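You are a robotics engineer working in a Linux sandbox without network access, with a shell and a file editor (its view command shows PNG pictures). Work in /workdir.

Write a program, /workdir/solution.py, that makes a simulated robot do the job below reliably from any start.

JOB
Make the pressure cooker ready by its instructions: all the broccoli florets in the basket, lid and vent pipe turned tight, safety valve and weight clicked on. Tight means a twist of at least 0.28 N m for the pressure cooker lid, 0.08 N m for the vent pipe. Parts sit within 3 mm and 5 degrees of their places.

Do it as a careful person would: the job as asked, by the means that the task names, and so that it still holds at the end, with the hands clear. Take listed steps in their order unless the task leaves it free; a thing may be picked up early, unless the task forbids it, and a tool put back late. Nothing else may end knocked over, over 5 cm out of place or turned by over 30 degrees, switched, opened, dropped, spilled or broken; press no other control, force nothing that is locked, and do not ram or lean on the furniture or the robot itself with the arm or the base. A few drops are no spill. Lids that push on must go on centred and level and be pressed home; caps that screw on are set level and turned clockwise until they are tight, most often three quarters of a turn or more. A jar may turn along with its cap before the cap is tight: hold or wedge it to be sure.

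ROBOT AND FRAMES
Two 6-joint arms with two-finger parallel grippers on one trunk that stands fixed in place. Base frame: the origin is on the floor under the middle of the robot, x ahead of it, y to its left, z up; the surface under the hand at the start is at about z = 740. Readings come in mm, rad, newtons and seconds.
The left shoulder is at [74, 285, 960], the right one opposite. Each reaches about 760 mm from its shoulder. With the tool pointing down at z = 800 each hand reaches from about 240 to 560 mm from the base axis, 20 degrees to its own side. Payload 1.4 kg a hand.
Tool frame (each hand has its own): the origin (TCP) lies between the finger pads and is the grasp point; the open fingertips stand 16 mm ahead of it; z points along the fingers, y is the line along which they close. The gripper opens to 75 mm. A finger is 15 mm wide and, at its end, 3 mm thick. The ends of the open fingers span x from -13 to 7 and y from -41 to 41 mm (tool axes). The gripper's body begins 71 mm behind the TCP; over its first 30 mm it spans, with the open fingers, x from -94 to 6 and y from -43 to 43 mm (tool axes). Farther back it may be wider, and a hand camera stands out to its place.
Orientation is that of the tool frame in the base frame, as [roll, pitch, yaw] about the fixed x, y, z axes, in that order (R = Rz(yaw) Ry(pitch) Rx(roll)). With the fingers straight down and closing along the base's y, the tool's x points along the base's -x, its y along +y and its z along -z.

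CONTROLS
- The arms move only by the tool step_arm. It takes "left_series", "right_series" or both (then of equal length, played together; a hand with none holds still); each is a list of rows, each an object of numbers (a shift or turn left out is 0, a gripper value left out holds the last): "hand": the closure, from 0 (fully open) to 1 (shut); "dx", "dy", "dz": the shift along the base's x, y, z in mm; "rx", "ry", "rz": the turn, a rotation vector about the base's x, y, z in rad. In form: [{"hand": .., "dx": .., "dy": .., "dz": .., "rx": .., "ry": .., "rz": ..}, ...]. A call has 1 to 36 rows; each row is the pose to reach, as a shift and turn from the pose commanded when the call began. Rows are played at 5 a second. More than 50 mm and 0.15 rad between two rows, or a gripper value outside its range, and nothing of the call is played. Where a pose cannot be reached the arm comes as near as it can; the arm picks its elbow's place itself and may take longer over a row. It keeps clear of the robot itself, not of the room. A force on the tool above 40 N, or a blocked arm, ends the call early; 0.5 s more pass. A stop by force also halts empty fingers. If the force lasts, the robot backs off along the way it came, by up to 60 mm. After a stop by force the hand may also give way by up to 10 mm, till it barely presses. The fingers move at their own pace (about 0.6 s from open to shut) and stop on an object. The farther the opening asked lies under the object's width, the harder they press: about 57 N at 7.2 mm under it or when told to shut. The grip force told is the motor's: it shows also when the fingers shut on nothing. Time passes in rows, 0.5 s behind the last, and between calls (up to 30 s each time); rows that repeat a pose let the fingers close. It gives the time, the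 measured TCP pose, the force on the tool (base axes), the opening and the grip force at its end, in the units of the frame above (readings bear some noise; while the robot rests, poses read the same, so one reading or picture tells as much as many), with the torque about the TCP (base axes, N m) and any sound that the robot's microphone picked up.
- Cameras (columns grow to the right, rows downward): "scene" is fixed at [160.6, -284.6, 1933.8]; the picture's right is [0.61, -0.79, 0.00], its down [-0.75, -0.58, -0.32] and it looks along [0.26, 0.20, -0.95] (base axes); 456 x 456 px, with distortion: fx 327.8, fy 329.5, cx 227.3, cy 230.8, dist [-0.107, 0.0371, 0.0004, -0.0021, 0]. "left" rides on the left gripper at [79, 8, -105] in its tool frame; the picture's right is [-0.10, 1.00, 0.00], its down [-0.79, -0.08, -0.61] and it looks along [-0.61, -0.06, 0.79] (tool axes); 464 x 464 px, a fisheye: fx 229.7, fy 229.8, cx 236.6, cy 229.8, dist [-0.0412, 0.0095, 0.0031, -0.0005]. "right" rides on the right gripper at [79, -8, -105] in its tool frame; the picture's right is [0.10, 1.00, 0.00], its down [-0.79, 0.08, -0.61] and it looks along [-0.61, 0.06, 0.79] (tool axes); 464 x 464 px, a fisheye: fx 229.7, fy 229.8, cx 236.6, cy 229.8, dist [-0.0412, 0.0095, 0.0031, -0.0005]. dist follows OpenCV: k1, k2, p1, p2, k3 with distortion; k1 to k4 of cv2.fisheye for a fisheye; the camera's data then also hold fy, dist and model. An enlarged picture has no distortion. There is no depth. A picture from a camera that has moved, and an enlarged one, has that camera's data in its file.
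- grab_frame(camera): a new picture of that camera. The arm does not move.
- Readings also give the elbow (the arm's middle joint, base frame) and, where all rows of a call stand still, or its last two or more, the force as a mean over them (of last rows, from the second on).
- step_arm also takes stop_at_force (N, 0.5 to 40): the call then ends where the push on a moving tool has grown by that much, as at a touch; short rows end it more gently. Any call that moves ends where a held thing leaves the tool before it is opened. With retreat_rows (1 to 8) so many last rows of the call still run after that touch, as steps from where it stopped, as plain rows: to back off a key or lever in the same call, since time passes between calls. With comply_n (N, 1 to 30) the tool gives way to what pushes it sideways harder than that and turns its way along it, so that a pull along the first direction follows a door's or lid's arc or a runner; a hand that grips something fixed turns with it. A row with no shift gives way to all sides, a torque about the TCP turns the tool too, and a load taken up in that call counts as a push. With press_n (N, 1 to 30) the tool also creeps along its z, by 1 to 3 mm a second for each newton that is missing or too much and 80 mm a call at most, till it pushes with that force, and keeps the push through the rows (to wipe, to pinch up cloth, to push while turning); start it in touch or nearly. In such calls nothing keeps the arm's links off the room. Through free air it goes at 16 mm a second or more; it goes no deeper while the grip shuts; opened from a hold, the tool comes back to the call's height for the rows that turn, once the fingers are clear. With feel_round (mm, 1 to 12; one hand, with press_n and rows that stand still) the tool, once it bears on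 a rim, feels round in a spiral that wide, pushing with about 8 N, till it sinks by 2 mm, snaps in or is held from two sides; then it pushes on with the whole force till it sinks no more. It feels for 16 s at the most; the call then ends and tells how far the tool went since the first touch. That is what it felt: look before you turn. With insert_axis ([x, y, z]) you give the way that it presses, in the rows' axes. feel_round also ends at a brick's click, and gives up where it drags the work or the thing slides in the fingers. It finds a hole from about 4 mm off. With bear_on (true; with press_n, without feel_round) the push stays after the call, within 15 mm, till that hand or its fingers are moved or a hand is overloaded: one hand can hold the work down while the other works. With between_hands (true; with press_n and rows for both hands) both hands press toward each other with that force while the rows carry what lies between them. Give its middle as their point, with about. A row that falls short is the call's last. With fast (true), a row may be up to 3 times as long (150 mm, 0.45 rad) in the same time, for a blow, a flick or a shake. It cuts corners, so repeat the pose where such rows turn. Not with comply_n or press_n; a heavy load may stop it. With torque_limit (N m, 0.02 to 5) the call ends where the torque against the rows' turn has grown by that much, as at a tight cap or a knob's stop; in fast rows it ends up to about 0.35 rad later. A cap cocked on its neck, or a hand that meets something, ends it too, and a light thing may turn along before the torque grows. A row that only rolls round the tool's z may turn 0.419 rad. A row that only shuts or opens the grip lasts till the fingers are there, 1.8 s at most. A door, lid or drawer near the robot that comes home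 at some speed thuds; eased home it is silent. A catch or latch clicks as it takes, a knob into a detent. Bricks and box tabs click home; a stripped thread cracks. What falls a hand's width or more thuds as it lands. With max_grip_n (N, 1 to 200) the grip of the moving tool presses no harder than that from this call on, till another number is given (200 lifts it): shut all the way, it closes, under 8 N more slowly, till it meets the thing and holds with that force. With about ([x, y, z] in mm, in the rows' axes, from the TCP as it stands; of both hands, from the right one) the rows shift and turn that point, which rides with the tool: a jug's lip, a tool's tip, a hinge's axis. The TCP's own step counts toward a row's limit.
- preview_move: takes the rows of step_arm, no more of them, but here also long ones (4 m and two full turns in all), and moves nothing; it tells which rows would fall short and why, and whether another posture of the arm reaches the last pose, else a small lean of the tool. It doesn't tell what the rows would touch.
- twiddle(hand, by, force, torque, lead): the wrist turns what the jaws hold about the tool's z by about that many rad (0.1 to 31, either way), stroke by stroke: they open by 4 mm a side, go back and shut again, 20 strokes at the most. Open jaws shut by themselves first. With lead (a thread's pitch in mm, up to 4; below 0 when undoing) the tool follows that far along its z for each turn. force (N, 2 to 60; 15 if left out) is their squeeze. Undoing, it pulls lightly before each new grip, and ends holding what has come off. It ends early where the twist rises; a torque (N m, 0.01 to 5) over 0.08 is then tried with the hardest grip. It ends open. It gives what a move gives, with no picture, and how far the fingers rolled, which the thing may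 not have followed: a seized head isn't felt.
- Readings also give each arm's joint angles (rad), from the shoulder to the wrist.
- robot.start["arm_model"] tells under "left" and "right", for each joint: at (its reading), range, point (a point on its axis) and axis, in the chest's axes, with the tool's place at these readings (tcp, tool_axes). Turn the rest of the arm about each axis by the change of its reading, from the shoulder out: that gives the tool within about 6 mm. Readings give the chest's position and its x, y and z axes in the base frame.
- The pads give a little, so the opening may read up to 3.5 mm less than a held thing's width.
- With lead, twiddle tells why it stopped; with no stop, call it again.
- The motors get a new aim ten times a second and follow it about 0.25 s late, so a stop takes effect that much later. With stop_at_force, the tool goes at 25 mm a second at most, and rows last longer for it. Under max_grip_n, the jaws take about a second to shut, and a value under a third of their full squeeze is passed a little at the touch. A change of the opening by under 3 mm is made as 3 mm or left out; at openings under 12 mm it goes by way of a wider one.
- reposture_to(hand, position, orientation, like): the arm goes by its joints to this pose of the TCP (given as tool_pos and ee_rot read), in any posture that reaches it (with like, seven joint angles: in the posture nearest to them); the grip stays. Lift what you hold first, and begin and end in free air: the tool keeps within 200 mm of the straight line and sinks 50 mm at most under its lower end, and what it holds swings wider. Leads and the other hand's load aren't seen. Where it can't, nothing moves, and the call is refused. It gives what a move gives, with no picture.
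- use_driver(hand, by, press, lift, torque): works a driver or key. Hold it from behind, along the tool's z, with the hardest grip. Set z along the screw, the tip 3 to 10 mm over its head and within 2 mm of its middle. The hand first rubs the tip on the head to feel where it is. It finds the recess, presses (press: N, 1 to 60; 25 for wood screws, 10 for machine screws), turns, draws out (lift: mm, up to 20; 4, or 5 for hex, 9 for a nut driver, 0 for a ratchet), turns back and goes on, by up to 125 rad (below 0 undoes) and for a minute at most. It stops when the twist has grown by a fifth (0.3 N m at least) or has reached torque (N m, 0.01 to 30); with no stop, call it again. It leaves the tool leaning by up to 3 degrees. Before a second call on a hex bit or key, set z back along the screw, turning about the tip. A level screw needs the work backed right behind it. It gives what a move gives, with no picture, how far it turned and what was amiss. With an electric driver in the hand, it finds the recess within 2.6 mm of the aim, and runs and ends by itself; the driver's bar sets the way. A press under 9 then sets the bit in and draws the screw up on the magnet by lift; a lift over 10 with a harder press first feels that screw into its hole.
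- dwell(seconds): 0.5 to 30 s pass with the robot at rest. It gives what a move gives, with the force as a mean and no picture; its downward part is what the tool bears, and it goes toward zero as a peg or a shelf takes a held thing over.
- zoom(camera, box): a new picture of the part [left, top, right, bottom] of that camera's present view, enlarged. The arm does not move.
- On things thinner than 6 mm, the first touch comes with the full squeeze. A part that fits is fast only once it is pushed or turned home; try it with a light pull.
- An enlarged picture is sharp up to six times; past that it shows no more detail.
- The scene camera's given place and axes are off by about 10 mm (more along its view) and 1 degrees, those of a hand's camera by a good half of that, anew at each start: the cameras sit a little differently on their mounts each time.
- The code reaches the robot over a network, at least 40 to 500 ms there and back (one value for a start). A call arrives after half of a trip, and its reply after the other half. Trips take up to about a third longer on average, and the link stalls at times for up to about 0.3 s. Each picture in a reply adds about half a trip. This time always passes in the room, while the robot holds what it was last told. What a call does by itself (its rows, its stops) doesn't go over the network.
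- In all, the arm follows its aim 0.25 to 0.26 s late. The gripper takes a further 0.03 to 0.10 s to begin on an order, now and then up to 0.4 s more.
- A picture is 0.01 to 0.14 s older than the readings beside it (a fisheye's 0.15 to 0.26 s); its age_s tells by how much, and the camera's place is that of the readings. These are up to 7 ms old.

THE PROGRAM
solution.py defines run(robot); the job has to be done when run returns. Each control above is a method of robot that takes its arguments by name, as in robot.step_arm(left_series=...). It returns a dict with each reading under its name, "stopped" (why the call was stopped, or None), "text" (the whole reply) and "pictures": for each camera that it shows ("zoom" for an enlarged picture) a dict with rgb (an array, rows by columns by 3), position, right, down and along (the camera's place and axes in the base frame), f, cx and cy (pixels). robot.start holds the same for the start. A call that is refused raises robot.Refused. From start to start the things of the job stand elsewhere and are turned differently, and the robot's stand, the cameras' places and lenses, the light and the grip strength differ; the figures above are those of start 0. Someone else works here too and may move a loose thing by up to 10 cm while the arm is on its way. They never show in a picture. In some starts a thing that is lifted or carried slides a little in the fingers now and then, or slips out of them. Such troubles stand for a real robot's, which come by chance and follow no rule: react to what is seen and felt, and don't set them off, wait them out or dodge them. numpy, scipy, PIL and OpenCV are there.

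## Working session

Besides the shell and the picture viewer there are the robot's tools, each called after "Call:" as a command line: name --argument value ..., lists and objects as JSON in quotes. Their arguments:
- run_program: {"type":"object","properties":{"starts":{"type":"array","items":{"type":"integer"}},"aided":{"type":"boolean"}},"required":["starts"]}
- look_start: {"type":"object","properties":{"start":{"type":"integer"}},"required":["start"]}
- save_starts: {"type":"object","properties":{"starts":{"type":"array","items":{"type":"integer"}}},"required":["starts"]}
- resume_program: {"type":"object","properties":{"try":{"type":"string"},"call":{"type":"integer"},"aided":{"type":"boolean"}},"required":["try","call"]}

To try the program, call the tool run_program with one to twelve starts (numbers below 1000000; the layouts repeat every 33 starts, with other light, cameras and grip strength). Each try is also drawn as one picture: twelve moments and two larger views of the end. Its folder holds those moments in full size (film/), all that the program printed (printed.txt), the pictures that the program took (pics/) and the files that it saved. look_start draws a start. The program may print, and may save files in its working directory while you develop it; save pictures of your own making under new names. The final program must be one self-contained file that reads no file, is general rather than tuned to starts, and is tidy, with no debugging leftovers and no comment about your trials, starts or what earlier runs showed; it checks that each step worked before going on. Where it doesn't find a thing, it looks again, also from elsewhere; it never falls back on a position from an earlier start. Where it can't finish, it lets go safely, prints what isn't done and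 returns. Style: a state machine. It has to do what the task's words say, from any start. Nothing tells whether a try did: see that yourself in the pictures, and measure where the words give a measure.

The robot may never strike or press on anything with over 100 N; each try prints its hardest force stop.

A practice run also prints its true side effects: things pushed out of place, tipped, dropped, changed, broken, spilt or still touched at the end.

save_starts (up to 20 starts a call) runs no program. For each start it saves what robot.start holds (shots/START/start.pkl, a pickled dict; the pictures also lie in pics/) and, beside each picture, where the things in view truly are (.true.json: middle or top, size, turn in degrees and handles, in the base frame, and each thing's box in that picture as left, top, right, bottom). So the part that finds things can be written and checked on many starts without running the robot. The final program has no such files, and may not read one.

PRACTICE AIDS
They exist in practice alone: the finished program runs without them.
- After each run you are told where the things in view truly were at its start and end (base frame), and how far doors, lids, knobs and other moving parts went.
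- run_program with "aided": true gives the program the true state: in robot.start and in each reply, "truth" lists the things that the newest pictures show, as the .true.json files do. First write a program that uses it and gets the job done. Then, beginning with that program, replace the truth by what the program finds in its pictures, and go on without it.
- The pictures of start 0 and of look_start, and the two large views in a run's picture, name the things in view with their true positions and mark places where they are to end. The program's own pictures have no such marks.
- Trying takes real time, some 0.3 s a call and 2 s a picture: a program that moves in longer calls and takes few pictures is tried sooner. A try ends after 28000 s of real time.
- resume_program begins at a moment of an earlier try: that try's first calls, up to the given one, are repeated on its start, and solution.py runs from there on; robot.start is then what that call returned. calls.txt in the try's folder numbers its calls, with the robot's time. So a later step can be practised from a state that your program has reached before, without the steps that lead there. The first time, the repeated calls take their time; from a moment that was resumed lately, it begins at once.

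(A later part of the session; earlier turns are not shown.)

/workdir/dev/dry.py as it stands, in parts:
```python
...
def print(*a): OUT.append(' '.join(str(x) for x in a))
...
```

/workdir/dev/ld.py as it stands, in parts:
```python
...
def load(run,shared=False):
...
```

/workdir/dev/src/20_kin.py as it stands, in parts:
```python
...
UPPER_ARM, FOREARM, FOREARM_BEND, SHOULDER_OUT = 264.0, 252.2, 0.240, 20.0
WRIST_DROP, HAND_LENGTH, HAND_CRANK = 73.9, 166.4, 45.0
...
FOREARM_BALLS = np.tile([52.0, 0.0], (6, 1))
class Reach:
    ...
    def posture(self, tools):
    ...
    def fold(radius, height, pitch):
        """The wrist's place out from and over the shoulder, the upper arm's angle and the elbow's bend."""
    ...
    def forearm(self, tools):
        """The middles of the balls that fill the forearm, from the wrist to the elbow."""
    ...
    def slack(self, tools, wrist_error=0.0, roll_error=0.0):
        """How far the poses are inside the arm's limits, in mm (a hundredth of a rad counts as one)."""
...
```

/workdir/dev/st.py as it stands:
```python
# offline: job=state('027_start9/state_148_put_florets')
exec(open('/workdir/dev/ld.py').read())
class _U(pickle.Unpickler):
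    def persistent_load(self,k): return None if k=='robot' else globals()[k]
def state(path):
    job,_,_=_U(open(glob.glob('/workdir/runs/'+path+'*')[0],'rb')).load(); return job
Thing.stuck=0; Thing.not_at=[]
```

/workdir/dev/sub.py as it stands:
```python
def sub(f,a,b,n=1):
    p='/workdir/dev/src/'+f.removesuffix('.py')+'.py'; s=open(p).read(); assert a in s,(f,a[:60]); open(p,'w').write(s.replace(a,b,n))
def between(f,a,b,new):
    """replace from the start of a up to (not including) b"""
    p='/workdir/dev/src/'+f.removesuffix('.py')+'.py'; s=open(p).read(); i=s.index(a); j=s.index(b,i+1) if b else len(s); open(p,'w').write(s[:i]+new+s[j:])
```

```bash
cd /workdir; cat dev/src/20_kin.py
```

```text
# ---------------------------------------------------------------- the arm's reach and the hand's shape

UPPER_ARM, FOREARM, FOREARM_BEND, SHOULDER_OUT = 264.0, 252.2, 0.240, 20.0
WRIST_DROP, HAND_LENGTH, HAND_CRANK = 73.9, 166.4, 45.0
FINGERTIP = 16.0
FULL_OPENING = 75.0
FOREARM_BALLS = np.tile([52.0, 0.0], (6, 1))


class Reach:
    """Where one arm can put its tool. A posture is azimuth, radius, height, pitch, side lean and roll."""

    def __init__(self, foot):
        self.foot = np.array(foot, float)

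    def distance(self, place):
        return flat_distance(place, self.foot)

    def bearing(self, place):
        return heading(np.subtract(place[:2], self.foot[:2]))

    def posture(self, tools):
        cross = tools[..., :3, :] @ [-HAND_CRANK, 0, -HAND_LENGTH, 1] - self.foot
        azimuth = np.arctan2(cross[..., 1], cross[..., 0])
        cos, sin = np.cos(azimuth), np.sin(azimuth)
        x, z = [(cos * tools[..., 0, k] + sin * tools[..., 1, k], cos * tools[..., 1, k] - sin * tools[..., 0, k],
                 tools[..., 2, k]) for k in (0, 2)]
        pitch, side = np.arctan2(z[0], -z[2]), np.arcsin(np.clip(z[1], -1, 1))
        ahead, over = np.cos(pitch) * x[0] + np.sin(pitch) * x[2], np.cos(pitch) * x[2] - np.sin(pitch) * x[0]
        roll = np.arctan2(-np.cos(side) * x[1] - np.sin(side) * over, -ahead)
        return np.array([azimuth, np.hypot(cross[..., 0], cross[..., 1]), cross[..., 2], pitch, side, roll])

    def tool(self, posture):
        azimuth, radius, height, pitch, side, roll = posture
        axes = turn(azimuth * UP) @ turn([0, -pitch, 0]) @ turn([side, 0, 0]) @ tool_axes(roll)
        cross = self.foot + radius * toward(azimuth) + height * UP
        return pose(cross + axes @ [HAND_CRANK, 0, HAND_LENGTH], axes)

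    @staticmethod
    def fold(radius, height, pitch):
        """The wrist's place out from and over the shoulder, the upper arm's angle and the elbow's bend."""
        out = radius - WRIST_DROP * np.sin(pitch) - SHOULDER_OUT
        up = height + WRIST_DROP * np.cos(pitch)
        cosine = (out ** 2 + up ** 2 - UPPER_ARM ** 2 - FOREARM ** 2) / (2 * UPPER_ARM * FOREARM)
        bend = np.arccos(np.clip(cosine, -1, 1))
        shoulder = np.arctan2(out, up) - np.arctan2(FOREARM * np.sin(bend), UPPER_ARM + FOREARM * np.cos(bend))
        return out, up, shoulder, bend

    def joints(self, tool):
        """A point on each joint's axis, and the axis."""
        azimuth, radius, height, pitch, _, _ = self.posture(tool)
        out, up, shoulder, _ = self.fold(radius, height, pitch)
        ahead, across = toward(azimuth), toward(azimuth + np.pi / 2)
        root = self.foot + SHOULDER_OUT * ahead
        cross = self.foot + radius * ahead + height * UP
        return [(self.foot, UP), (root, across),
                (root + UPPER_ARM * (np.sin(shoulder) * ahead + np.cos(shoulder) * UP), across),
                (root + out * ahead + up * UP, across),
                (cross, np.cos(pitch) * ahead + np.sin(pitch) * UP), (cross, tool[:3, 2])]

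    def forearm(self, tools):
        """The middles of the balls that fill the forearm, from the wrist to the elbow."""
        azimuth, radius, height, pitch, _, _ = self.posture(tools)[..., None]
        out, up, shoulder, _ = self.fold(radius, height, pitch)
        shares = np.linspace(0, 1, len(FOREARM_BALLS))
        out = SHOULDER_OUT + out + shares * (UPPER_ARM * np.sin(shoulder) - out)
        up = up + shares * (UPPER_ARM * np.cos(shoulder) - up)
        return self.foot + np.stack([out * np.cos(azimuth), out * np.sin(azimuth), up], -1)

    def slack(self, tools, wrist_error=0.0, roll_error=0.0):
        """How far the poses are inside the arm's limits, in mm (a hundredth of a rad counts as one)."""
        _, radius, height, pitch, side, roll = self.posture(tools)
        out, up, shoulder, bend = self.fold(radius, height, pitch)
        elbow = bend + FOREARM_BEND
        wrist = np.pi - pitch - shoulder - elbow - wrist_error
        joints = [2.95 - elbow, shoulder + 0.6, 1.5 - abs(wrist), 1.35 - abs(side), 1.96 - abs(roll + roll_error)]
        return np.min([UPPER_ARM + FOREARM - 7 - np.hypot(out, up), out - 110, 100 * np.min(joints, 0)], 0)


def hand_shape(opening):
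    """Balls (x, y, z, radius, allowance) in the tool frame that fill the fingers, the gripper's body and the camera.

    The allowance counts as clearance: the fingertips are placed better than the rest and have to come close.
    """
    balls = []
    for side in (-1, 1):
        for x, z, thick, radius in ((-2, 13, 3, 3), (2, 2, 5, 4), (-9, 2, 5, 4), (0, -16, 12, 6), (-17, -16, 10, 6),
                                    (-2, -38, 22, 9), (-38, -38, 16, 8), (-8, -60, 34, 10), (-45, -60, 30, 10),
                                    (-66, -56, 16, 8), (-86, -70, 20, 9)):
            balls.append((x, side * (opening / 2 + max(thick - radius, radius / 2)), z, radius))
        balls += [(x, side * 32, -88, 13) for x in (-6, -44, -82)]
    balls += [(-44, 0, -120, 32), (-44, 0, -166, 34), (-90, 0, -180, 40), (-44, 0, -230, 45)]
    balls += [(x, 0, -135 + 0.16 * (x + 16), 8) for x in (0, 20, 40, 60)] + [(88, y, -116, 21) for y in (-11, 11)]
    balls = np.array(balls, float)
    return np.column_stack([balls, np.clip(0.15 * (balls[:, 2] + 30), 0, 6)])


def carried(tools, balls):
    """For each pose of the tool, the middles of the balls that ride with it."""
    return np.einsum("...ij,nj->...ni", tools[..., :3, :3], balls[:, :3]) + tools[..., None, :3, 3]


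def fingertips(opening):
    """The foremost corners of the fingers in the tool frame."""
    corners = ((6.8, 16.8), (-4.6, 16.7), (-19, 0))
    return np.array([(x, side * (opening / 2 + 1), z) for x, z in corners for side in (-1, 1)])


def hand_blocks(opening):
    """Convex blocks in the tool frame that cover what the hand camera sees of its own hand."""
    tip = [(7, 0, 17), (8, 2, 15), (8.5, 6.5, -13.5), (8.5, 0, -13.5), (-5, 0, 17), (-19, 0, 0), (-31, 0, -13.5)]
    root = [(8.5, 6.5, -13.5), (8.5, 0, -13.5), (-31, 0, -13.5), (9.5, 22.5, -52), (10, 26, -68), (10, 0, -68),
            (-44, 0, -29.5), (-90, 0, -68), (-90, 20, -68)]
    blocks = [(np.array(block) + [0, opening / 2, 0]) * [1, side, 1] for block in (tip, root) for side in (-1, 1)]
    for xs, ys, zs in (((-94, 10), (-50, 50), (-105, -60)), ((-76, -10), (-34, 34), (-190, -100))):
        blocks.append(np.array([(x, y, z) for x in xs for y in ys for z in zs], float))
    return blocks
```

```bash
cd /workdir; ls -la tmp/dry_stress.txt; ps aux | grep dry.py | head; nproc; cat dev/dry.py
```

```text
-rw-r--r-- 1 agent agent 0 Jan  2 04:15 tmp/dry_stress.txt
agent    15094  0.0  0.0   4320  2644 ?        S    04:21   0:00 grep dry.py
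2
# dry.py [layouts|-] [seeds] : planner dry run from the surveyed states, with noise, slips and pushes
import os; os.environ['OMP_NUM_THREADS']=os.environ['OPENBLAS_NUM_THREADS']='1'
exec(open('/workdir/dev/st.py').read())
import builtins, traceback, time
from multiprocessing import Pool
cv2.setNumThreads(1)
OUT=[]; RNG=[None]; JOB=[None]; P_SLIP=float(os.environ.get('SLIP',.05)); P_PUSH=float(os.environ.get('PUSH',.03))
def print(*a): OUT.append(' '.join(str(x) for x in a))
def set_tool(arm,tool):
    r=arm.as_read(tool); arm.readings[arm.side+'_tool_pos']=r[:3,3]; arm.readings[arm.side+'_ee_rot']=Rotation.from_matrix(r[:3,:3]).as_euler('xyz')
def free_place(job,thing,near,spread):
    posts=job.room(thing).posts.copy()
    for i,p in enumerate(posts):
        if p[2]==77: posts[i,3]=80 if thing.small else 88
    posts=posts[~((posts[:,3]==16)&(posts[:,4]>TABLE+80))]
    for k in range(300):
        p=near[:2]+RNG[0].normal(0,spread+k/4,2)
        if margins(p[None],job.chart,posts)[0]>thing.radius*(.8 if thing.small else 1): return p
    return near[:2]
def lay(job,thing,p,fallen):
    level=job.chart.level(p); yaw=RNG[0].uniform(0,6.28)
    if isinstance(thing,Fitting) and (is_lying(thing.frame) and not fallen or fallen and RNG[0].random()<.7): return thing.lying(np.r_[p,level],yaw,thing.tilts[-1]),level
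    return pose([*p,level],turn(yaw*UP)),level
def play(self,path,opening=None,rest=1,**o):
    job=JOB[0]; self.stopped=None; job.calls+=1
    if opening is not None: self.readings[self.side+'_opening']=opening
    if self.held is not None and self.origin and len(path)>8 and RNG[0].random()<P_SLIP:
        t=path[int(len(path)*RNG[0].random()**2*.6)]; set_tool(self,t); th=self.held
        at=(t@self.hold)[:3,3]+t[:3,2]*[1,1,0]*RNG[0].uniform(0,70)
        if flat_distance(at,job.pot.place)>100:
            th.true=lay(job,th,free_place(job,th,at,12),True); print('SLIP',th.name,th.true[0][:3,3])
            self.readings[self.side+'_opening']=0.; self.stopped='slip'; self.lost=True; return False
    set_tool(self,path[-1]); return True
Arm.play=play
def shut(self,squeeze):
    self.readings[self.side+'_opening']=0. if getattr(self,'lost',0) else np.mean(JOB[0].target.width); self.lost=False
Arm.shut=shut
def reveal(thing):
    thing.frame,thing.level=thing.true; thing.true=None; thing.fitted=True
def sight(self,arm,thing,spread):
    self.target=thing
    if getattr(thing,'true',None) is None and spread==15 and not self.over_pot(thing) and RNG[0].random()<P_PUSH and type(thing) not in (FarLid,FarthestLid):
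        for k in range(20):
            p=free_place(self,thing,thing.place+RNG[0].uniform(30,80)*toward(RNG[0].uniform(0,6.28)),3)
            if min(a.reach.distance(p) for a in self.arms)<max(620,min(a.reach.distance(thing.place) for a in self.arms)): 
                thing.true=lay(self,thing,p,False); print('PUSH',thing.name,p); break
    if getattr(thing,'true',None) is not None:
        near=flat_distance(thing.true[0][:3,3],thing.place)<spread+10
        if near: reveal(thing)
        return near
    if getattr(thing,'seen',None)!=(thing.mark,arm.side):
        thing.frame=shifted(thing.frame,[*RNG[0].normal(0,9 if isinstance(thing,Floret) else 5,2),0]); thing.seen=(thing.mark,arm.side)
    thing.fitted=True; return True
def search(self,arm,thing):
    if getattr(thing,'true',None) is not None: reveal(thing)
    elif thing.frame is None: raise Trouble('lost')
Bench.sight,Bench.search=sight,search
def check_hold(self,arm,view=None): arm.held.frame=arm.tool@arm.hold
Bench.check_hold=check_hold
def look_at_far_lid(self): self.use(self.left); search(self,None,self.lid)
Bench.look_at_far_lid=look_at_far_lid
Job.look_into_pot=lambda self,*a,**k:None
Job.look_at_lid=lambda self:None
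Job.sight_pot=lambda self,mark:None
Job.sight_lid=lambda self,*a:None
Pot.find_turn=lambda self,views,frame:frame
Job.find_in_pot=lambda self,thing,h,s:pose(h*UP)
def greens(self):
    f=next(f for f in self.florets if f not in self.aboard); c=apply(inverse(self.pot.frame),f.place)[:2]
    return np.vstack([self.greens,c+RNG[0].normal(0,9,(300,2))])
Job.greens_in_basket=greens
def put_lid(self):
    self.lower_lid(); return self.next_step('put_lid')
Job.put_lid=put_lid
def tighten(self,thing,*a):
    tool,room=self.wound_back(thing,thing.opening); self.left.travel(raised(tool,30),self.room(),thing.opening); thing.wound=20.; return True
Job.tighten=tighten
def mount(self,thing,seat,above,mark,edges,mouth):
    arm,lid=self.left,self.lid; mouths=spun(pose(mouth),ALL_ROUND)
    self.fetch(thing,lid.frame@raised(mouths,-thing.depth))
    f=self.easiest(arm,lid.frame@raised(mouths,-thing.depth)); arm.travel(raised(f,30)@inverse(arm.hold),self.room()); set_tool(arm,f@inverse(arm.hold))
    if arm.slack(arm.tool[None])[0]<0: print('Trouble: seat out of reach',thing.name)
    self.let_go(arm,thing.release,30); self.stow(thing)
Job.mount=mount; Job.sits_on_lid=lambda *a:True; Job.click_on=lambda *a:None
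_plan=plan_move
def plan_move(thing,*a,**k):
    m=_plan(thing,*a,**k)
    print('   plan',thing.name,thing.place,m and '%s %.1f lean %.0f %s'%(m.arm.side,m.cost,np.degrees(np.arccos(-m.tool[2,2])),m.spot and m.spot[0][:3,3])); return m
MOST_TROUBLES=4
STATES={}
for f in sorted(glob.glob('/workdir/runs/0*_start*/state_03[0-9]_draw_lid*')):
    run=f.split('/')[3]
    if run>='033' and (run,) not in [('043_start45',),('046_start25',)]: STATES.setdefault(int(run.split('start')[1])%33,{})[run]=1
def one(args):
    layout,seed=args; OUT.clear(); RNG[0]=np.random.default_rng(layout*1000+seed)
    runs=list(STATES[layout]); run=runs[-1-seed%len(runs)]
    job=JOB[0]=state(run+'/state_03[0-9]_draw_lid'); job.calls=0
    for t in job.things:
        t.not_at=[]; t.stuck=0
        for k,v in vars(type(t)()).items(): vars(t).setdefault(k,v)
    if any(t.frame is None for t in job.things): return layout,seed,run,'unseen',0,[]
    try: carry_out(job,'draw_lid')
    except Exception: print('Not done CRASH',traceback.format_exc())
    open('/workdir/tmp/dry/%d_%d.txt'%(layout,seed),'w').write('\n'.join(OUT)+'\n')
    if not OUT[-1].startswith('Done'): pickle.dump(job,open('/workdir/tmp/dry/%d_%d.pkl'%(layout,seed),'wb'))
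    return layout,seed,run,OUT[-1][:24],job.calls,[o[9:60] for o in OUT if o.startswith('Trouble') and 'slip' not in o]
if __name__=='__main__':
    os.makedirs('/workdir/tmp/dry',exist_ok=True)
    layouts=sorted(STATES) if len(sys.argv)<2 or sys.argv[1]=='-' else [int(x) for x in sys.argv[1].split(',')]
    seeds=eval('range(%s)'%(sys.argv[2] if len(sys.argv)>2 else '1'))
    with Pool(2) as p: R=p.map(one,[(l,s) for l in layouts for s in seeds],1)
    for r in R:
        if r[3]!='Done.' or r[5]: builtins.print(r[0],r[1],r[3],dict(collections.Counter(r[5])))
    builtins.print(sum(r[3]=='Done.' for r in R),'of',len(R),'mean moves',np.mean([r[4] for r in R]),'layouts',layouts)
```

```bash
cd /workdir; cat dev/src/60_plan.py
```

```text
# ---------------------------------------------------------------- planning grips, stopovers and the pot's way

HOVER, NEAR = 60.0, 24.0
OVERREACH = -7.0
STOPOVER = 7.0
CROWDED = 135.0
Move = collections.namedtuple("Move", "arm tool spot cost")


def effort(arm, tools, room, opening):
    """What speaks against each pose of the tool; infinite where it is out of reach or would hit something."""
    slack = np.min([arm.slack(tools), arm.slack(backed(tools, NEAR)) + 4, arm.slack(raised(tools, NEAR)) + 4], 0)
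    cost, within = np.full(slack.shape, np.inf), slack > 4
    tools, balls = tools[within], hand_shape(opening)
    clearance = np.minimum(arm.clearance(room, tools, balls), arm.clearance(room, backed(tools, 40), balls))
    exits = np.array([raised(tools, height) for height in range(45, 166, 30)])
    cramped = (clearance > 1) & (exits[..., 2, 3] < TABLE + 220) & (arm.slack(exits) < 0)
    leaving = np.full(cramped.shape, np.inf)
    leaving[cramped] = arm.clearance(room, arm.drawn_in(exits[cramped]), balls)
    clearance = np.minimum(clearance, leaving.min(0) - 14)
    strain = (np.maximum(24 - slack[within], 0) / 5 + np.maximum(14 - clearance, 0) / 2
              + 4 * np.arccos(np.clip(-tools[:, 2, 2], -1, 1)) + 0.6 * np.abs(arm.reach.posture(tools)[5]))
    cost[within] = np.where(clearance > 1, strain + 8 * arm.failures_at(tools), np.inf)
    return cost


def blindness(tools, room, depth):
    """What speaks against each pose where something stands between the camera and a point that far ahead."""
    shares = np.array([0.2, 0.3, 0.4, 0.5, 0.65, 0.8])
    balls = np.array([(79 * share, 0, depth - (105 + depth + NEAR) * share, 5, 0) for share in shares])
    clearance = room.clearance(carried(tools, balls), balls[:, 3:])
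    return np.where(clearance < -5, np.inf, 9.0 * (clearance < 0))


def grip_effort(arm, thing, tools, room):
    """The effort of taking the thing with each pose of the tool. A small thing has to be in sight."""
    costs = effort(arm, tools, room, thing.opening)
    if thing.small:
        costs[costs < np.inf] += blindness(tools[costs < np.inf], room, 8)
    return costs


def margins(points, chart, posts):
    """How far the points are from everything that stands on the table, and from its edges."""
    least = np.min([look_up(layer, points) for layer in (chart.inside, chart.card, chart.low)], 0)
    for x, y, _, outer, _ in posts:
        least = np.minimum(least, np.hypot(points[..., 0] - x, points[..., 1] - y) - outer)
    return least


def free_spots(thing, room, feet):
    """Frames in which the thing could be set down, on the table or on the board, and what speaks against each."""
    points = GRID[::3, ::3].reshape(-1, 2)
    board = look_up(room.chart.board, points)
    margin = margins(points, room.chart, room.posts) - thing.radius
    margin = np.minimum(margin, np.where(board > 0, board - thing.radius, 1.5 * (-board - min(thing.radius, 22))))
    distance = np.min([np.linalg.norm(points - foot[:2], axis=1) for foot in feet], 0)
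    spots, taken = [], np.zeros(len(points), bool)
    for index in np.argsort(distance / 20 - np.minimum(margin, 45)):
        if margin[index] > 8 and distance[index] < 640 and not taken[index]:
            taken |= np.linalg.norm(points - points[index], axis=1) < 40
            spots.append((pose([*points[index], room.chart.level(points[index])]), max(35 - margin[index], 0) / 6))
    return spots


def plan_move(thing, arms, room, goal=None, keep_off=None):
    """The first move of the easiest way to bring the thing to one of the goal's frames in the first arm's hand,
    or None if there is no way.

    With keep_off, posts that mark ground to be cleared, the thing is to be set down somewhere else, within reach.
    """
    grips, drawbacks, unfitness = (np.array(part) for part in zip(*thing.grips()))
    eased = np.array([thing.tip(one) @ one for one in grips])

    def rate(arm, frames, room, upright):
        """For each frame and grip, the effort in the best stance and the tool's pose in it."""
        each = [thing.stances(frame)[:, None] @ (grips if is_lying(frame) else upright) for frame in frames]
        tools = np.concatenate(each)
        costs = np.split(grip_effort(arm, thing, tools, room), np.cumsum([len(some) for some in each])[:-1])
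        return np.array([cost.min(0) for cost in costs]), tools[costs[0].argmin(0), np.arange(len(grips))]

    finish = drawbacks + unfitness
    if goal is not None:
        finish += effort(arms[0], goal[:, None] @ grips, room, thing.release).min(0)
    here = [rate(arm, [thing.frame], room, grips) for arm in arms]
    total = here[0][0][0] + finish
    best = Move(arms[0], here[0][1][total.argmin()], None, total.min() if keep_off is None else np.inf)
    later = room if keep_off is None else Room(room.chart, [room.posts, keep_off])
    spots = free_spots(thing, later, [arm.reach.foot for arm in arms])
    if spots and best.cost > finish.min() + STOPOVER + 3:
        frames, levels, against = zip(*[(frame, spot[2, 3], cost)
                                        for spot, cost in spots for frame in thing.rests(spot)])
        far = np.array([[max(arm.reach.distance(frame[:3, 3]) - 560, 0) / 20 for frame in frames] for arm in arms])
        there = [rate(arm, frames, later, eased)[0] + (against + some)[:, None] for arm, some in zip(arms, far)]
        onward = np.min(there[0] + finish, 1)
        if keep_off is not None:
            onward = np.minimum(onward, np.min(np.array(there) + drawbacks, (0, 2)) + finish.min() + 3 * STOPOVER)
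        for costs in there * 2:
            leaving = np.min(costs + onward[:, None], 0) + drawbacks + STOPOVER
            onward = np.minimum(onward, np.min(costs + leaving, 1))
        for arm, (cost, tools), costs in zip(arms, here, there):
            total = cost + drawbacks + costs + onward[:, None] + STOPOVER
            if total.min() < best.cost:
                spot, index = np.unravel_index(total.argmin(), total.shape)
                best = Move(arm, tools[index], (frames[spot], levels[spot]), total.min())
    return best if best.cost < np.inf else None


def taking_effort(arm, thing, frame, room):
    grips = np.array([one for one, _, _ in thing.grips()])
    return grip_effort(arm, thing, thing.stances(frame)[:, None] @ grips, room).min()


def plan_pull(lid, arm, room):
    """For a lid that is too far off to be lifted: the effort, where to grip it, and the shift that brings it nearer."""
    bearing = arm.reach.bearing(lid.place)
    shifts = np.array([-length * toward(bearing + rad(angle))
                       for length in range(30, 161, 13) for angle in range(-40, 41, 10)])
    ways = lid.place + np.linspace(0, 1, 6)[:, None, None] * shifts
    spare = np.minimum(margins(ways, room.chart, room.posts), look_up(room.chart.board, ways)) - lid.radius
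    spare = np.min(spare + np.maximum(12 - spare[0], 0), 0)
    taking = [min(taking_effort(arm, Lid(), shifted(lid.frame, shift + 15 * toward(bearing)), room),
                  60 + shift @ toward(bearing) / 8) for shift in shifts]
    grips, drawbacks, _ = (np.array(part) for part in zip(*lid.grips()))
    tools, balls = lid.plumb @ grips, hand_shape(lid.opening)
    slack = arm.slack(tools)
    slack[slack > -40] = arm.slack_as_read(tools[slack > -40])
    drawbacks += np.where(slack < OVERREACH, np.inf, np.maximum(20 - slack, 0) / 2)
    drawbacks += 6 * np.abs(arm.reach.posture(tools)[4]) + 3 * arm.failures_at(tools)
    chosen = np.argsort(drawbacks + np.maximum(15 - arm.clearance(room, tools, balls), 0) / 3)[:30]
    pulls = np.tile(tools[chosen], (3, len(shifts), 1, 1, 1))
    pulls[..., :3, 3] += np.array([0, 0.5, 1])[:, None, None, None] * shifts[:, None]
    clearance = arm.clearance(room, pulls, balls).min(0)
    cost = ((taking + np.linalg.norm(shifts, axis=1) / 40 + np.maximum(25 - spare, 0) / 4)[:, None]
            + np.maximum(15 - clearance, 0) / 3 + drawbacks[chosen])
    cost[(spare[:, None] < 5) | (clearance < -1)] = np.inf
    shift, index = np.unravel_index(cost.argmin(), cost.shape)
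    print("   pull", type(lid).__name__, cost.min(), slack[chosen][index], clearance[shift, index], shifts[shift], np.degrees(arm.reach.posture(tools[chosen[index]])[3:]), grips[chosen[index]][:3, 3])
    return cost.min(), tools[chosen[index]], shifts[shift]


def plan_way(pot, foot, chart, loose):
    """Points along which to slide the pot to where the arm works best, and the loose things that are in the way."""
    ground = np.min([chart.inside + 16, chart.board, chart.low, chart.card - 45], 0) - 80
    points = GRID[::2, ::2].reshape(-1, 2)
    distance = np.linalg.norm(points - foot[:2], axis=1)
    ends = points[(look_up(ground, points) > 8) & (distance > 290) & (distance < 410)]
    if not len(ends):
        raise Trouble("there is no room for the pot within reach")
    shares = np.linspace(0, 1, 21)[:, None]
    across = unit(ends - pot.place[:2])[:, ::-1] * [1, -1]
    bows = np.arange(-120, 121, 15)
    ways = (pot.place[:2] + shares * (ends - pot.place[:2])[:, None, None]
            + bows[:, None, None] * np.sin(np.pi * shares) * across[:, None, None])
    room = look_up(ground, ways)
    room = np.min(room + np.maximum(22 - room[..., :1], 0) * np.maximum(1 - 4 * shares[:, 0], 0), 2)
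    distance = np.linalg.norm(ends - foot[:2], axis=1)[:, None]
    cost = (np.maximum(22 - room, 0) ** 2 / 25 + np.abs(bows) / 60
            + np.linalg.norm(ends - pot.place[:2], axis=1)[:, None] / 80
            + np.maximum(np.abs(distance - 335) - 20, 0) ** 2 / 110)
    gaps = []
    for thing in loose:
        apart = np.linalg.norm(ways - thing.middle[:2], axis=3)
        passing = np.min(apart - np.minimum(80 + thing.radius + 14, apart[..., :1] - 2 + 40 * shares[:, 0]), 2)
        gaps.append(np.minimum(passing, apart[..., -1] - (CROWDED + thing.radius if thing.small else 0)))
        shifting = 40 if flat_distance(thing.place, pot.place) < CROWDED else 12 if thing.radius > 90 else 6
        cost += np.where(gaps[-1] < 0, shifting + 20 * thing.stuck, np.maximum(15 - gaps[-1], 0) / 8)
    best = np.unravel_index(cost.argmin(), cost.shape)
    return ways[best], [thing for thing, spare in zip(loose, gaps) if spare[best] < 0]
```

```bash
cd /workdir; cat dev/src/50_arm.py; cat tmp/r5.py
```

```text
# ---------------------------------------------------------------- moving one arm

class Arm:
    """One arm with its hand camera. Moves are closed on the readings, which takes out the arm's sag."""

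    def __init__(self, robot, side, readings):
        self.robot, self.side, self.readings = robot, side, readings
        foot = np.add(robot.start["arm_model"][side]["point"][0], robot.start["chest position"])
        self.reach = Reach([foot[0], foot[1], robot.start["chest position"][2]])
        self.lens = robot.start["pictures"][side]
        self.mount = inverse(self.reading) @ self.camera_as_told(self.lens)
        self.errors = np.zeros(14)
        self.table_tint = np.zeros(3)
        self.held, self.hold, self.origin = None, None, None
        self.stopped, self.at_limit, self.clicks, self.failures = None, False, 0, []

    @property
    def reading(self):
        angles = self.readings[self.side + "_ee_rot"]
        return pose(self.readings[self.side + "_tool_pos"], Rotation.from_euler("xyz", angles).as_matrix())

    @property
    def tool(self):
        return self.actual(self.reading)

    def hinges(self, reading):
        """The axes of the first eight errors: the foot's two tilts and the six joints' offsets."""
        return [(self.reach.foot, axis) for axis in np.eye(3)[:2]] + self.reach.joints(reading)

    def actual(self, reading):
        """Where the tool is when it is read there. Errors 8 to 10 shift the foot, the last three turn the camera."""
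        tool = reading
        for (point, axis), error in zip(self.hinges(reading)[::-1], self.errors[7::-1]):
            tool = turned(tool, turn(error * axis), point)
        return shifted(tool, self.errors[8:11])

    def camera(self, tool):
        return tool @ pose(np.zeros(3), turn(self.errors[11:])) @ self.mount

    def as_read(self, tool):
        reading = tool
        for _ in range(3):
            reading = reading @ inverse(self.actual(reading)) @ tool
        return reading

    @property
    def opening(self):
        return self.readings[self.side + "_opening"]

    @property
    def force(self):
        return np.array(self.readings[self.side + "_wrist_force"], float)

    @staticmethod
    def camera_as_told(picture):
        axes = np.array([picture["right"], picture["down"], picture["along"]], float).T
        return pose(picture["position"], Rotation.from_matrix(axes).as_matrix())

    def call(self, control, **arguments):
        try:
            reply = getattr(self.robot, control)(**arguments)
        except self.robot.Refused as refusal:
            raise Trouble("%s was refused: %s" % (control, refusal))
        self.readings.update({key: value for key, value in reply.items() if key.startswith(("left_", "right_"))})
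        self.stopped = reply.get("stopped")
        self.clicks += len(re.findall("heard:.*(?:snap|click)", reply.get("text", "")))
        return reply

    def view(self, box=None):
        if box is None:
            picture = self.call("grab_frame", camera=self.side)["pictures"][self.side]
        else:
            picture = self.call("zoom", camera=self.side, box=[float(edge) for edge in box])["pictures"]["zoom"]
        return View(picture, self)

    def close_view(self, place, radius):
        """An enlarged picture of a ball of that radius."""
        whole = View(self.lens, self)
        half = np.clip(whole.focal[0] * radius / norm(place - whole.eye), whole.size / 12, whole.size / 3)
        middle = np.clip(whole.project(place), half, whole.size - half)
        return self.view(np.r_[middle - half, middle + half])

    def finger_view(self):
        return self.close_view(apply(self.tool, [0, 0, 5]), 60)

    def calibrate_camera(self, views):
        """Place the camera on the hand by the fingers' outline, which stays sharp in a blend of pictures."""
        view = views[0]
        view.rgb = np.mean([one.rgb for one in views], 0)
        view.clear = np.pad(np.ones((view.size - 6,) * 2, np.uint8), 3)
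        fingers = finger_edges(np.mean([one.opening for one in views]))
        shifts = [(*across, along) for across in circle(8, 0, 4)[:, :2] for along in range(-32, 33, 16)]
        fits = [fit(view, lambda eye: fingers, shifted(view.tool, view.camera[:3, :3] @ shift),
                    leeway(14, 14, 0.008, 0.008), search=10) for shift in shifts]
        found = max(fits, key=lambda one: one.score)
        if found.score > 0.5:
            self.mount = inverse(found.frame) @ view.camera
        return found.score > 0.5

    def send(self, start, path, opening=None, **options):
        """Command the steps from the start to each pose of the path."""
        rows = []
        for step in path:
            change = np.r_[step[:3, 3] - start[:3, 3], turn_vector(step[:3, :3] @ start[:3, :3].T)]
            rows.append(dict(zip(("dx", "dy", "dz", "rx", "ry", "rz"), map(float, change))))
            if opening is not None:
                rows[-1]["hand"] = float(np.clip(1 - opening / FULL_OPENING, 0, 1))
        reply = self.call("step_arm", **{self.side + "_series": rows}, **options)
        self.at_limit = "at its end" in reply.get("text", "")
        return "out of reach" not in reply.get("text", "")

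    def play(self, path, opening=None, rest=1, **options):
        """Run through the poses, five a second. True if nothing stopped the arm.

        A joint at its end is freed with a longer first step; a command that the arm cannot follow is taken back.
        """
        path = [self.as_read(step) for step in path]
        while self.at_limit and len(path) > 1 and np.less(gap(path[1], self.reading), (30, 0.12)).all():
            path.pop(0)
        path += path[-1:] * rest
        for first in range(0, len(path), 36):
            part = path[first:first + 36]
            reachable = self.send(self.reading, part, opening, **options)
            lag = gap(self.reading, part[-1])[0]
            if not self.stopped and lag > (35 if reachable else 15):
                if reachable:
                    self.send(part[-1], [blend(part[-1], self.reading, share) for share in np.linspace(0, 1, 8)])
                self.stopped = "it fell short by %.0f mm" % lag
            if self.stopped:
                return False
        return True

    def paced(self, way, speed):
        """Poses along a way, a fifth of a second apart, with a soft start and stop, and slower at full stretch."""
        way = [blend(a, b, share) for a, b in zip(way, way[1:]) for share in np.arange(4) / 4] + way[-1:]
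        _, radius, height, pitch, _, _ = self.reach.posture(np.array([self.as_read(step) for step in way]))
        bends = np.abs(np.diff(self.reach.fold(radius, height, pitch)[3]))
        steps = [gap(a, b) for a, b in zip(way, way[1:])]
        time = np.r_[0, np.cumsum([max(length / speed, 150 * bend / speed, angle / min(0.5, speed / 100))
                                   for (length, angle), bend in zip(steps, bends)])]
        count = int(np.ceil(5 * time[-1])) + 1
        weights = np.minimum(np.minimum(np.arange(count), np.arange(count)[::-1]) + 1, 2)
        places = np.interp(np.cumsum(weights) / weights.sum() * time[-1], time, np.arange(len(way)))
        return [blend(way[int(at)], way[min(int(at) + 1, len(way) - 1)], at % 1) for at in places]

    def line(self, goal, speed=80.0, **options):
        return self.play(self.paced([self.tool, goal], speed), **options)

    def follow(self, way, speed, opening=None):
        """Go along the way. An arm that gets blocked goes some of it back."""
        if not self.play(self.paced(way, speed), opening):
            reason, apart = self.stopped, [gap(step, self.tool)[0] for step in way]
            if "blocked" in reason:
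                self.failures.append(way[-1])
                back = [way[index] for index in range(np.argmin(apart))[::-1] if apart[index] < 80]
                self.play(self.paced([self.tool] + (back or way[:1]), 50.0))
            raise Trouble("the %s arm was stopped: %s" % (self.side, reason))

    def steer(self, goal, speed):
        self.follow([self.tool, goal], speed)

    def settle(self, goal, speed=60.0, within=0.8, tries=3):
        """Go straight to the goal and trim until the readings agree with it, but not against something in the way."""
        for _ in range(tries):
            self.steer(goal, speed)
            length, angle = gap(self.tool, goal)
            if length < within and angle < rad(0.8) or self.force @ unit(self.tool[:3, 3] - goal[:3, 3]) > 8:
                break

    def lower(self, goal):
        """Sink to the goal, or until the load meets something."""
        borne = self.force[2]
        for _ in range(3):
            stopped = not self.line(goal, 10.0, stop_at_force=12)
            if stopped or self.force[2] > borne + 3 or self.tool[2, 3] < goal[2, 3] + 0.7:
                break

    def twist(self, point, angle, step, **options):
        """Turn clockwise about an upright axis through the point, that much a row. Gives the angle that was made."""
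        start, before = self.tool, self.reach.posture(self.tool)
        angles = np.r_[0, 0, np.arange(step, angle + step / 2, step)]
        for first in range(0, len(angles), 35):
            if not self.play([shifted(turned(start, turn(-one * UP), point), (self.tool[2, 3] - start[2, 3]) * UP)
                              for one in angles[first:first + 35]], **options):
                break
        change = before - self.reach.posture(self.tool)
        return change[0] + change[5]

    def set_opening(self, opening, **options):
        self.play([self.tool], opening, rest=2, **options)

    def shut(self, squeeze):
        """Close the fingers with that force, until they come no further."""
        for _ in range(4):
            before = self.opening
            self.set_opening(0.0, max_grip_n=squeeze)
            if self.readings[self.side + "_gripper_force"] > 0.6 * min(squeeze, 40) or before - self.opening < 0.5:
                break

    def sweep(self, start, goal):
        """A way that swings about the arm's foot, so that it stays within reach."""
        a, b = self.reach.posture(start), self.reach.posture(goal)
        length, angle = gap(start, goal)
        count = int(max(length / 25, max(angle, abs(b[5] - a[5])) / 0.15)) + 2
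        way = []
        for share in np.linspace(0, 1, count):
            step = self.reach.tool(a + share * (b - a))
            step[2, 3] = start[2, 3] + share * (goal[2, 3] - start[2, 3])
            way.append(step)
        return way

    def drawn_in(self, tools):
        """The poses, moved toward the arm's foot as far as they need to be within reach."""
        drawn, inward = np.array(tools), unit((self.reach.foot - tools[..., :3, 3]) * [1, 1, 0])
        for _ in range(12):
            slack = self.slack(drawn)
            if np.all(slack >= 0):
                break
            drawn[..., :3, 3] += inward * np.where(slack < 0, np.minimum(1.5 - slack, 12), 0)[..., None]
        return np.where((slack < 0)[..., None, None], tools, drawn)

    def slack(self, tools):
        """How far the poses are inside the arm's limits, which hold for the joints as they are read."""
        return self.reach.slack(tools, self.errors[5], self.errors[7])

    def slack_as_read(self, tools):
        """The same with all of the arm's errors, for poses at the very end of its reach."""
        return np.array([self.reach.slack(self.as_read(tool)) for tool in tools])

    def failures_at(self, tools):
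        """For each pose, how often one much like it has come to nothing."""
        return sum((np.linalg.norm(tools[:, :3, 3] - failed[:3, 3], axis=1) < 30)
                   & (np.einsum("nij,ij->n", tools[:, :3, :3], failed[:3, :3]) > 2.9) for failed in self.failures)

    def clearance(self, room, tools, balls):
        """For each pose, how far the forearm and the balls that ride with the tool are from the room."""
        return np.minimum(room.clearance(carried(tools, balls), balls[:, 3:]),
                          room.clearance(self.reach.forearm(tools), FOREARM_BALLS))

    def route(self, goal, room, balls):
        """The lowest way up, across and down that keeps the balls clear of the room."""
        ends, best = np.array([self.tool, goal]), (-np.inf, None)
        heights = np.arange(ends[:, 2, 3].min(), max(TABLE + 330, ends[0, 2, 3] + 1), 15.0)
        rises = np.maximum(heights - ends[:, 2, 3:], 0)
        shafts = np.array([[raised(end, rise) for rise in some] for end, some in zip(ends, rises)])
        shafts[rises > 0] = self.drawn_in(shafts[rises > 0])
        clear = self.clearance(room, shafts, balls)
        for top in range(len(heights)):
            across = np.array(self.sweep(*shafts[:, top]))
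            away = np.linalg.norm(across[:, :3, 3] - ends[:, None, :3, 3], axis=2)
            needed = np.minimum(np.min(np.minimum(clear[:, :1], 18) - 2 + 0.3 * away, 0), 18)
            merit = np.minimum([np.min(self.clearance(room, across, balls) - needed),
                                clear[1, :top + 1].min() - min(clear[1, 0], 8) + 2,
                                2 * (self.slack(across[1:]).min() + 2)], 0).sum()
            if merit > best[0]:
                best = (merit, [*shafts[0, :top], *across, *shafts[1, :top][::-1]])
            if merit >= 0:
                break
        if best[0] < -1: print("   route merit", best[0], clear[:, 0], goal[:3, 3])
        if best[0] < -14:
            self.failures.append(goal)
            raise Trouble("the %s arm finds no clear way" % self.side)
        return best[1]

    def shape(self, opening=None):
        """The balls that fill the hand and what it holds."""
        balls = hand_shape(max(self.opening, opening or 0.0))
        if self.held is None:
            return balls
        load = self.held.balls()
        load[:, :3] = apply(self.hold, load[:, :3])
        return np.vstack([balls, load])

    def landings(self, frame):
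        """The frames in which the held thing may be let go so that it comes to rest in that one."""
        frames = spun(frame, self.held.symmetry)
        return frames if is_lying(frame) else frames @ self.held.tip(inverse(self.hold))

    def travel(self, goal, room, opening=None):
        self.follow(self.route(goal, room, self.shape(opening)), 170.0 if self.held is None else 120.0, opening)
        if gap(self.tool, goal)[0] > 4:
            self.settle(goal, within=3.0)
exec(open('/workdir/dev/st.py').read())
import json,re
ims=[]
cands=[]
for run in ('047_start63','047_start58','047_start36','047_start35','047_start28','044_start54','044_start87','044_start42','044_start43','044_start78','044_start45'):
    L=pickle.load(open('/workdir/runs/%s/log.pkl'%run,'rb'))
    for f in glob.glob('/workdir/runs/%s/film/*.png'%run):
        t=int(re.search(r'_(\d+)s',f).group(1))
        for e in L:
            if abs(e['t']-t)<1.0:
                a=FakeArm(e['side'],e['mount'],e['errors']); tool=a.actual(e['tool']); p=a.reach.posture(tool)
                cands.append((abs(p[5])+2*abs(p[4]),run,f,a,tool,e['opening'],p))
cands.sort(key=lambda c:-c[0]); seen=set()
for _,run,f,a,tool,op,p in cands:
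    if f in seen or len(ims)>=6: continue
    seen.add(f)
    j=json.load(open('/workdir/runs/%s/pics/000_scene.json'%run)); im=cv2.imread(f); H,W=im.shape[:2]; im=im[:,(W-H)//2:(W+H)//2]; S=1400/456
    im=cv2.resize(im,(1400,1400),interpolation=cv2.INTER_CUBIC); im=(255*(im/255.)**.55).astype(np.uint8)
    R=np.array([j['right'],j['down'],j['along']]); K=np.array([[j['f'],0,j['cx']],[0,j.get('fy',j['f']),j['cy']],[0,0,1]])
    def P(X): return (cv2.projectPoints((np.array(X,float)-j['position'])@R.T,np.zeros(3),np.zeros(3),K,np.array(j['dist'],float))[0][:,0]+.5)*S
    def ball(c,r,col): cv2.circle(im,tuple(np.round(P([c])[0]).astype(int)),int(norm(P([c+r*R[0]])[0]-P([c])[0])),col,1)
    b=hand_shape(op)
    for c,r in zip(carried(tool,b),b[:,3]):
        if r>20: ball(c,r,(0,255,0))
    ball(a.reach.forearm(tool[None])[0][0],52,(255,0,0))
    cross,ax=a.reach.joints(tool)[4]; up=np.cross(ax,toward(p[0]+np.pi/2)); ball(cross+46*ax+14*up,40,(0,0,255))
    u=np.clip(np.round(P([cross])[0]).astype(int),215,1185); crop=im[u[1]-215:u[1]+215,u[0]-215:u[0]+215].copy()
    cv2.putText(crop,'%s %s'%(run,np.degrees(p[3:]).round()),(3,14),0,.45,(0,255,255)); ims.append(crop)
cv2.imwrite('tmp/a.png',np.vstack([np.hstack(ims[:3]),np.hstack(ims[3:6])]))
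```

```bash
cd /workdir; head -5 runs/047_start63/calls.txt | cut -c1-200; ls runs/047_start63/film; python3 -c "
import pickle
L=pickle.load(open('runs/047_start63/log.pkl','rb'));print(L[40].keys(),L[40]['call'])"; cat tmp/dry_stress.txt
```

```text
1 2.2 s step_arm
2 5.1 s step_arm
3 5.2 s grab_frame
4 5.3 s zoom
5 9.2 s step_arm
00_0s.png
01_40s.png
02_101s.png
03_145s.png
04_214s.png
05_304s.png
06_380s.png
07_523s.png
08_727s.png
09_902s.png
10_1065s.png
11_1243s.png
dict_keys(['tag', 'side', 'pic', 'tool', 'mount', 'errors', 'opening', 't', 'q', 'truth', 'fits', 'call', 'tint']) 124
```

```bash
cd /workdir; python3 - <<'E'
s=open('tmp/r5.py').read()
s=s.replace("    for f in glob.glob('/workdir/runs/%s/film/*.png'%run):","    T={int(l.split()[0]):float(l.split()[1]) for l in open('/workdir/runs/%s/calls.txt'%run) if l.split()[0].isdigit()}\n    for f in glob.glob('/workdir/runs/%s/film/*.png'%run):")
s=s.replace("abs(e['t']-t)<1.0","abs(T.get(e['call'],-9)-t)<1.0")
open('tmp/r5.py','w').write(s)
E
python3 tmp/r5.py 2>&1 | tail -5
```

```text
(no output)
```

View /workdir/tmp/a.png

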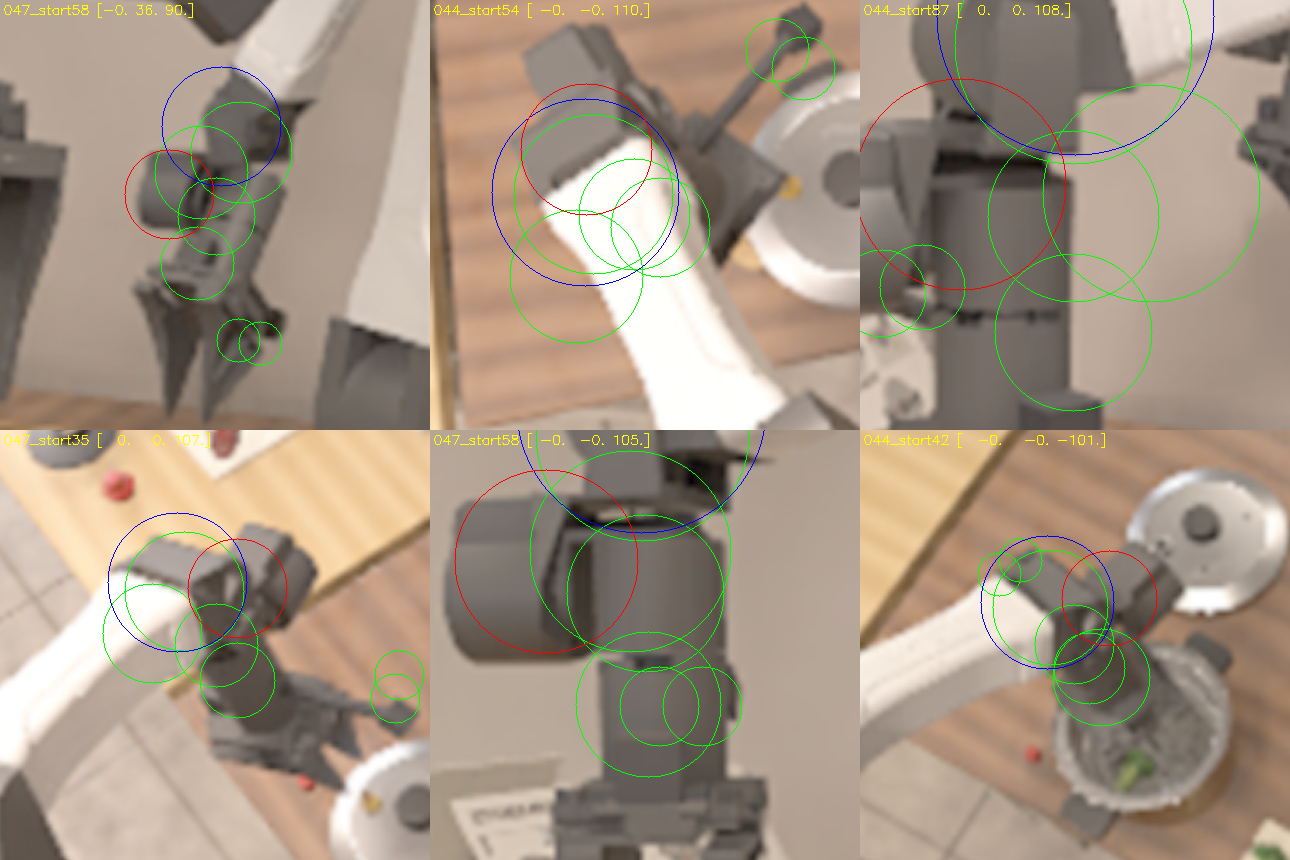

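```bash
cd /workdir; grep -n "hand_shape\|FOREARM_BALLS\|\.forearm(\|room.clearance" dev/src/*.py | cut -c1-170; cat > tmp/ed.py <<'E'
import sys; sys.path.insert(0,'/workdir/dev'); from sub import *
f='/workdir/dev/src/20_kin.py'
sub(f,"FOREARM_BALLS = np.tile([52.0, 0.0], (6, 1))","FOREARM_BALLS = np.array([(52.0, 0.0)] * 6 + [(43.0, 0.0)])")
between(f,'    def forearm(self, tools):','    def slack(self, tools, wrist_error','''    def forearm(self, tools):
        """The middles of the balls that fill the forearm, from the wrist to the elbow, and the wrist's outer motor."""
        azimuth, radius, height, pitch, _, _ = self.posture(tools)[..., None]
        out, up, shoulder, _ = self.fold(radius, height, pitch)
        shares = np.linspace(0, 1, len(FOREARM_BALLS) - 1)
        out = SHOULDER_OUT + out + shares * (UPPER_ARM * np.sin(shoulder) - out)
        up = up + shares * (UPPER_ARM * np.cos(shoulder) - up)
        out = np.concatenate([out, radius + MOTOR_OUT * np.cos(pitch)], -1)
        up = np.concatenate([up, height + MOTOR_OUT * np.sin(pitch)], -1)
        return self.foot + np.stack([out * np.cos(azimuth), out * np.sin(azimuth), up], -1)

''')
sub(f,"WRIST_DROP, HAND_LENGTH, HAND_CRANK = 73.9, 166.4, 45.0","WRIST_DROP, MOTOR_OUT, HAND_LENGTH, HAND_CRANK = 73.9, 48.0, 166.4, 45.0")
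sub(f,"(-44, 0, -166, 34), (-90, 0, -180, 40), (-44, 0, -230, 45)]","(-44, 0, -166, 34), (-44, 0, -230, 45)]")
E
cat dev/sub.py; cat tmp/dry_stress.txt
```

```text
dev/src/20_kin.py:9:FOREARM_BALLS = np.tile([52.0, 0.0], (6, 1))
dev/src/20_kin.py:67:        shares = np.linspace(0, 1, len(FOREARM_BALLS))
dev/src/20_kin.py:82:def hand_shape(opening):
dev/src/50_arm.py:239:        return np.minimum(room.clearance(carried(tools, balls), balls[:, 3:]),
dev/src/50_arm.py:240:                          room.clearance(self.reach.forearm(tools), FOREARM_BALLS))
dev/src/50_arm.py:269:        balls = hand_shape(max(self.opening, opening or 0.0))
dev/src/60_plan.py:16:    tools, balls = tools[within], hand_shape(opening)
dev/src/60_plan.py:33:    clearance = room.clearance(carried(tools, balls), balls[:, 3:])
dev/src/60_plan.py:127:    tools, balls = lid.plumb @ grips, hand_shape(lid.opening)
dev/src/70_bench.py:35:        tool = tools[np.argmax(np.minimum(arm.clearance(self.room(), tools, hand_shape(FULL_OPENING)), 50))]
dev/src/70_bench.py:171:            clearance = arm.clearance(self.room(thing), raised(tool, thing.sunk)[None], hand_shape(thing.opening))
def sub(f,a,b,n=1):
    p='/workdir/dev/src/'+f.removesuffix('.py')+'.py'; s=open(p).read(); assert a in s,(f,a[:60]); open(p,'w').write(s.replace(a,b,n))
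def between(f,a,b,new):
    """replace from the start of a up to (not including) b"""
    p='/workdir/dev/src/'+f.removesuffix('.py')+'.py'; s=open(p).read(); i=s.index(a); j=s.index(b,i+1) if b else len(s); open(p,'w').write(s[:i]+new+s[j:])
```

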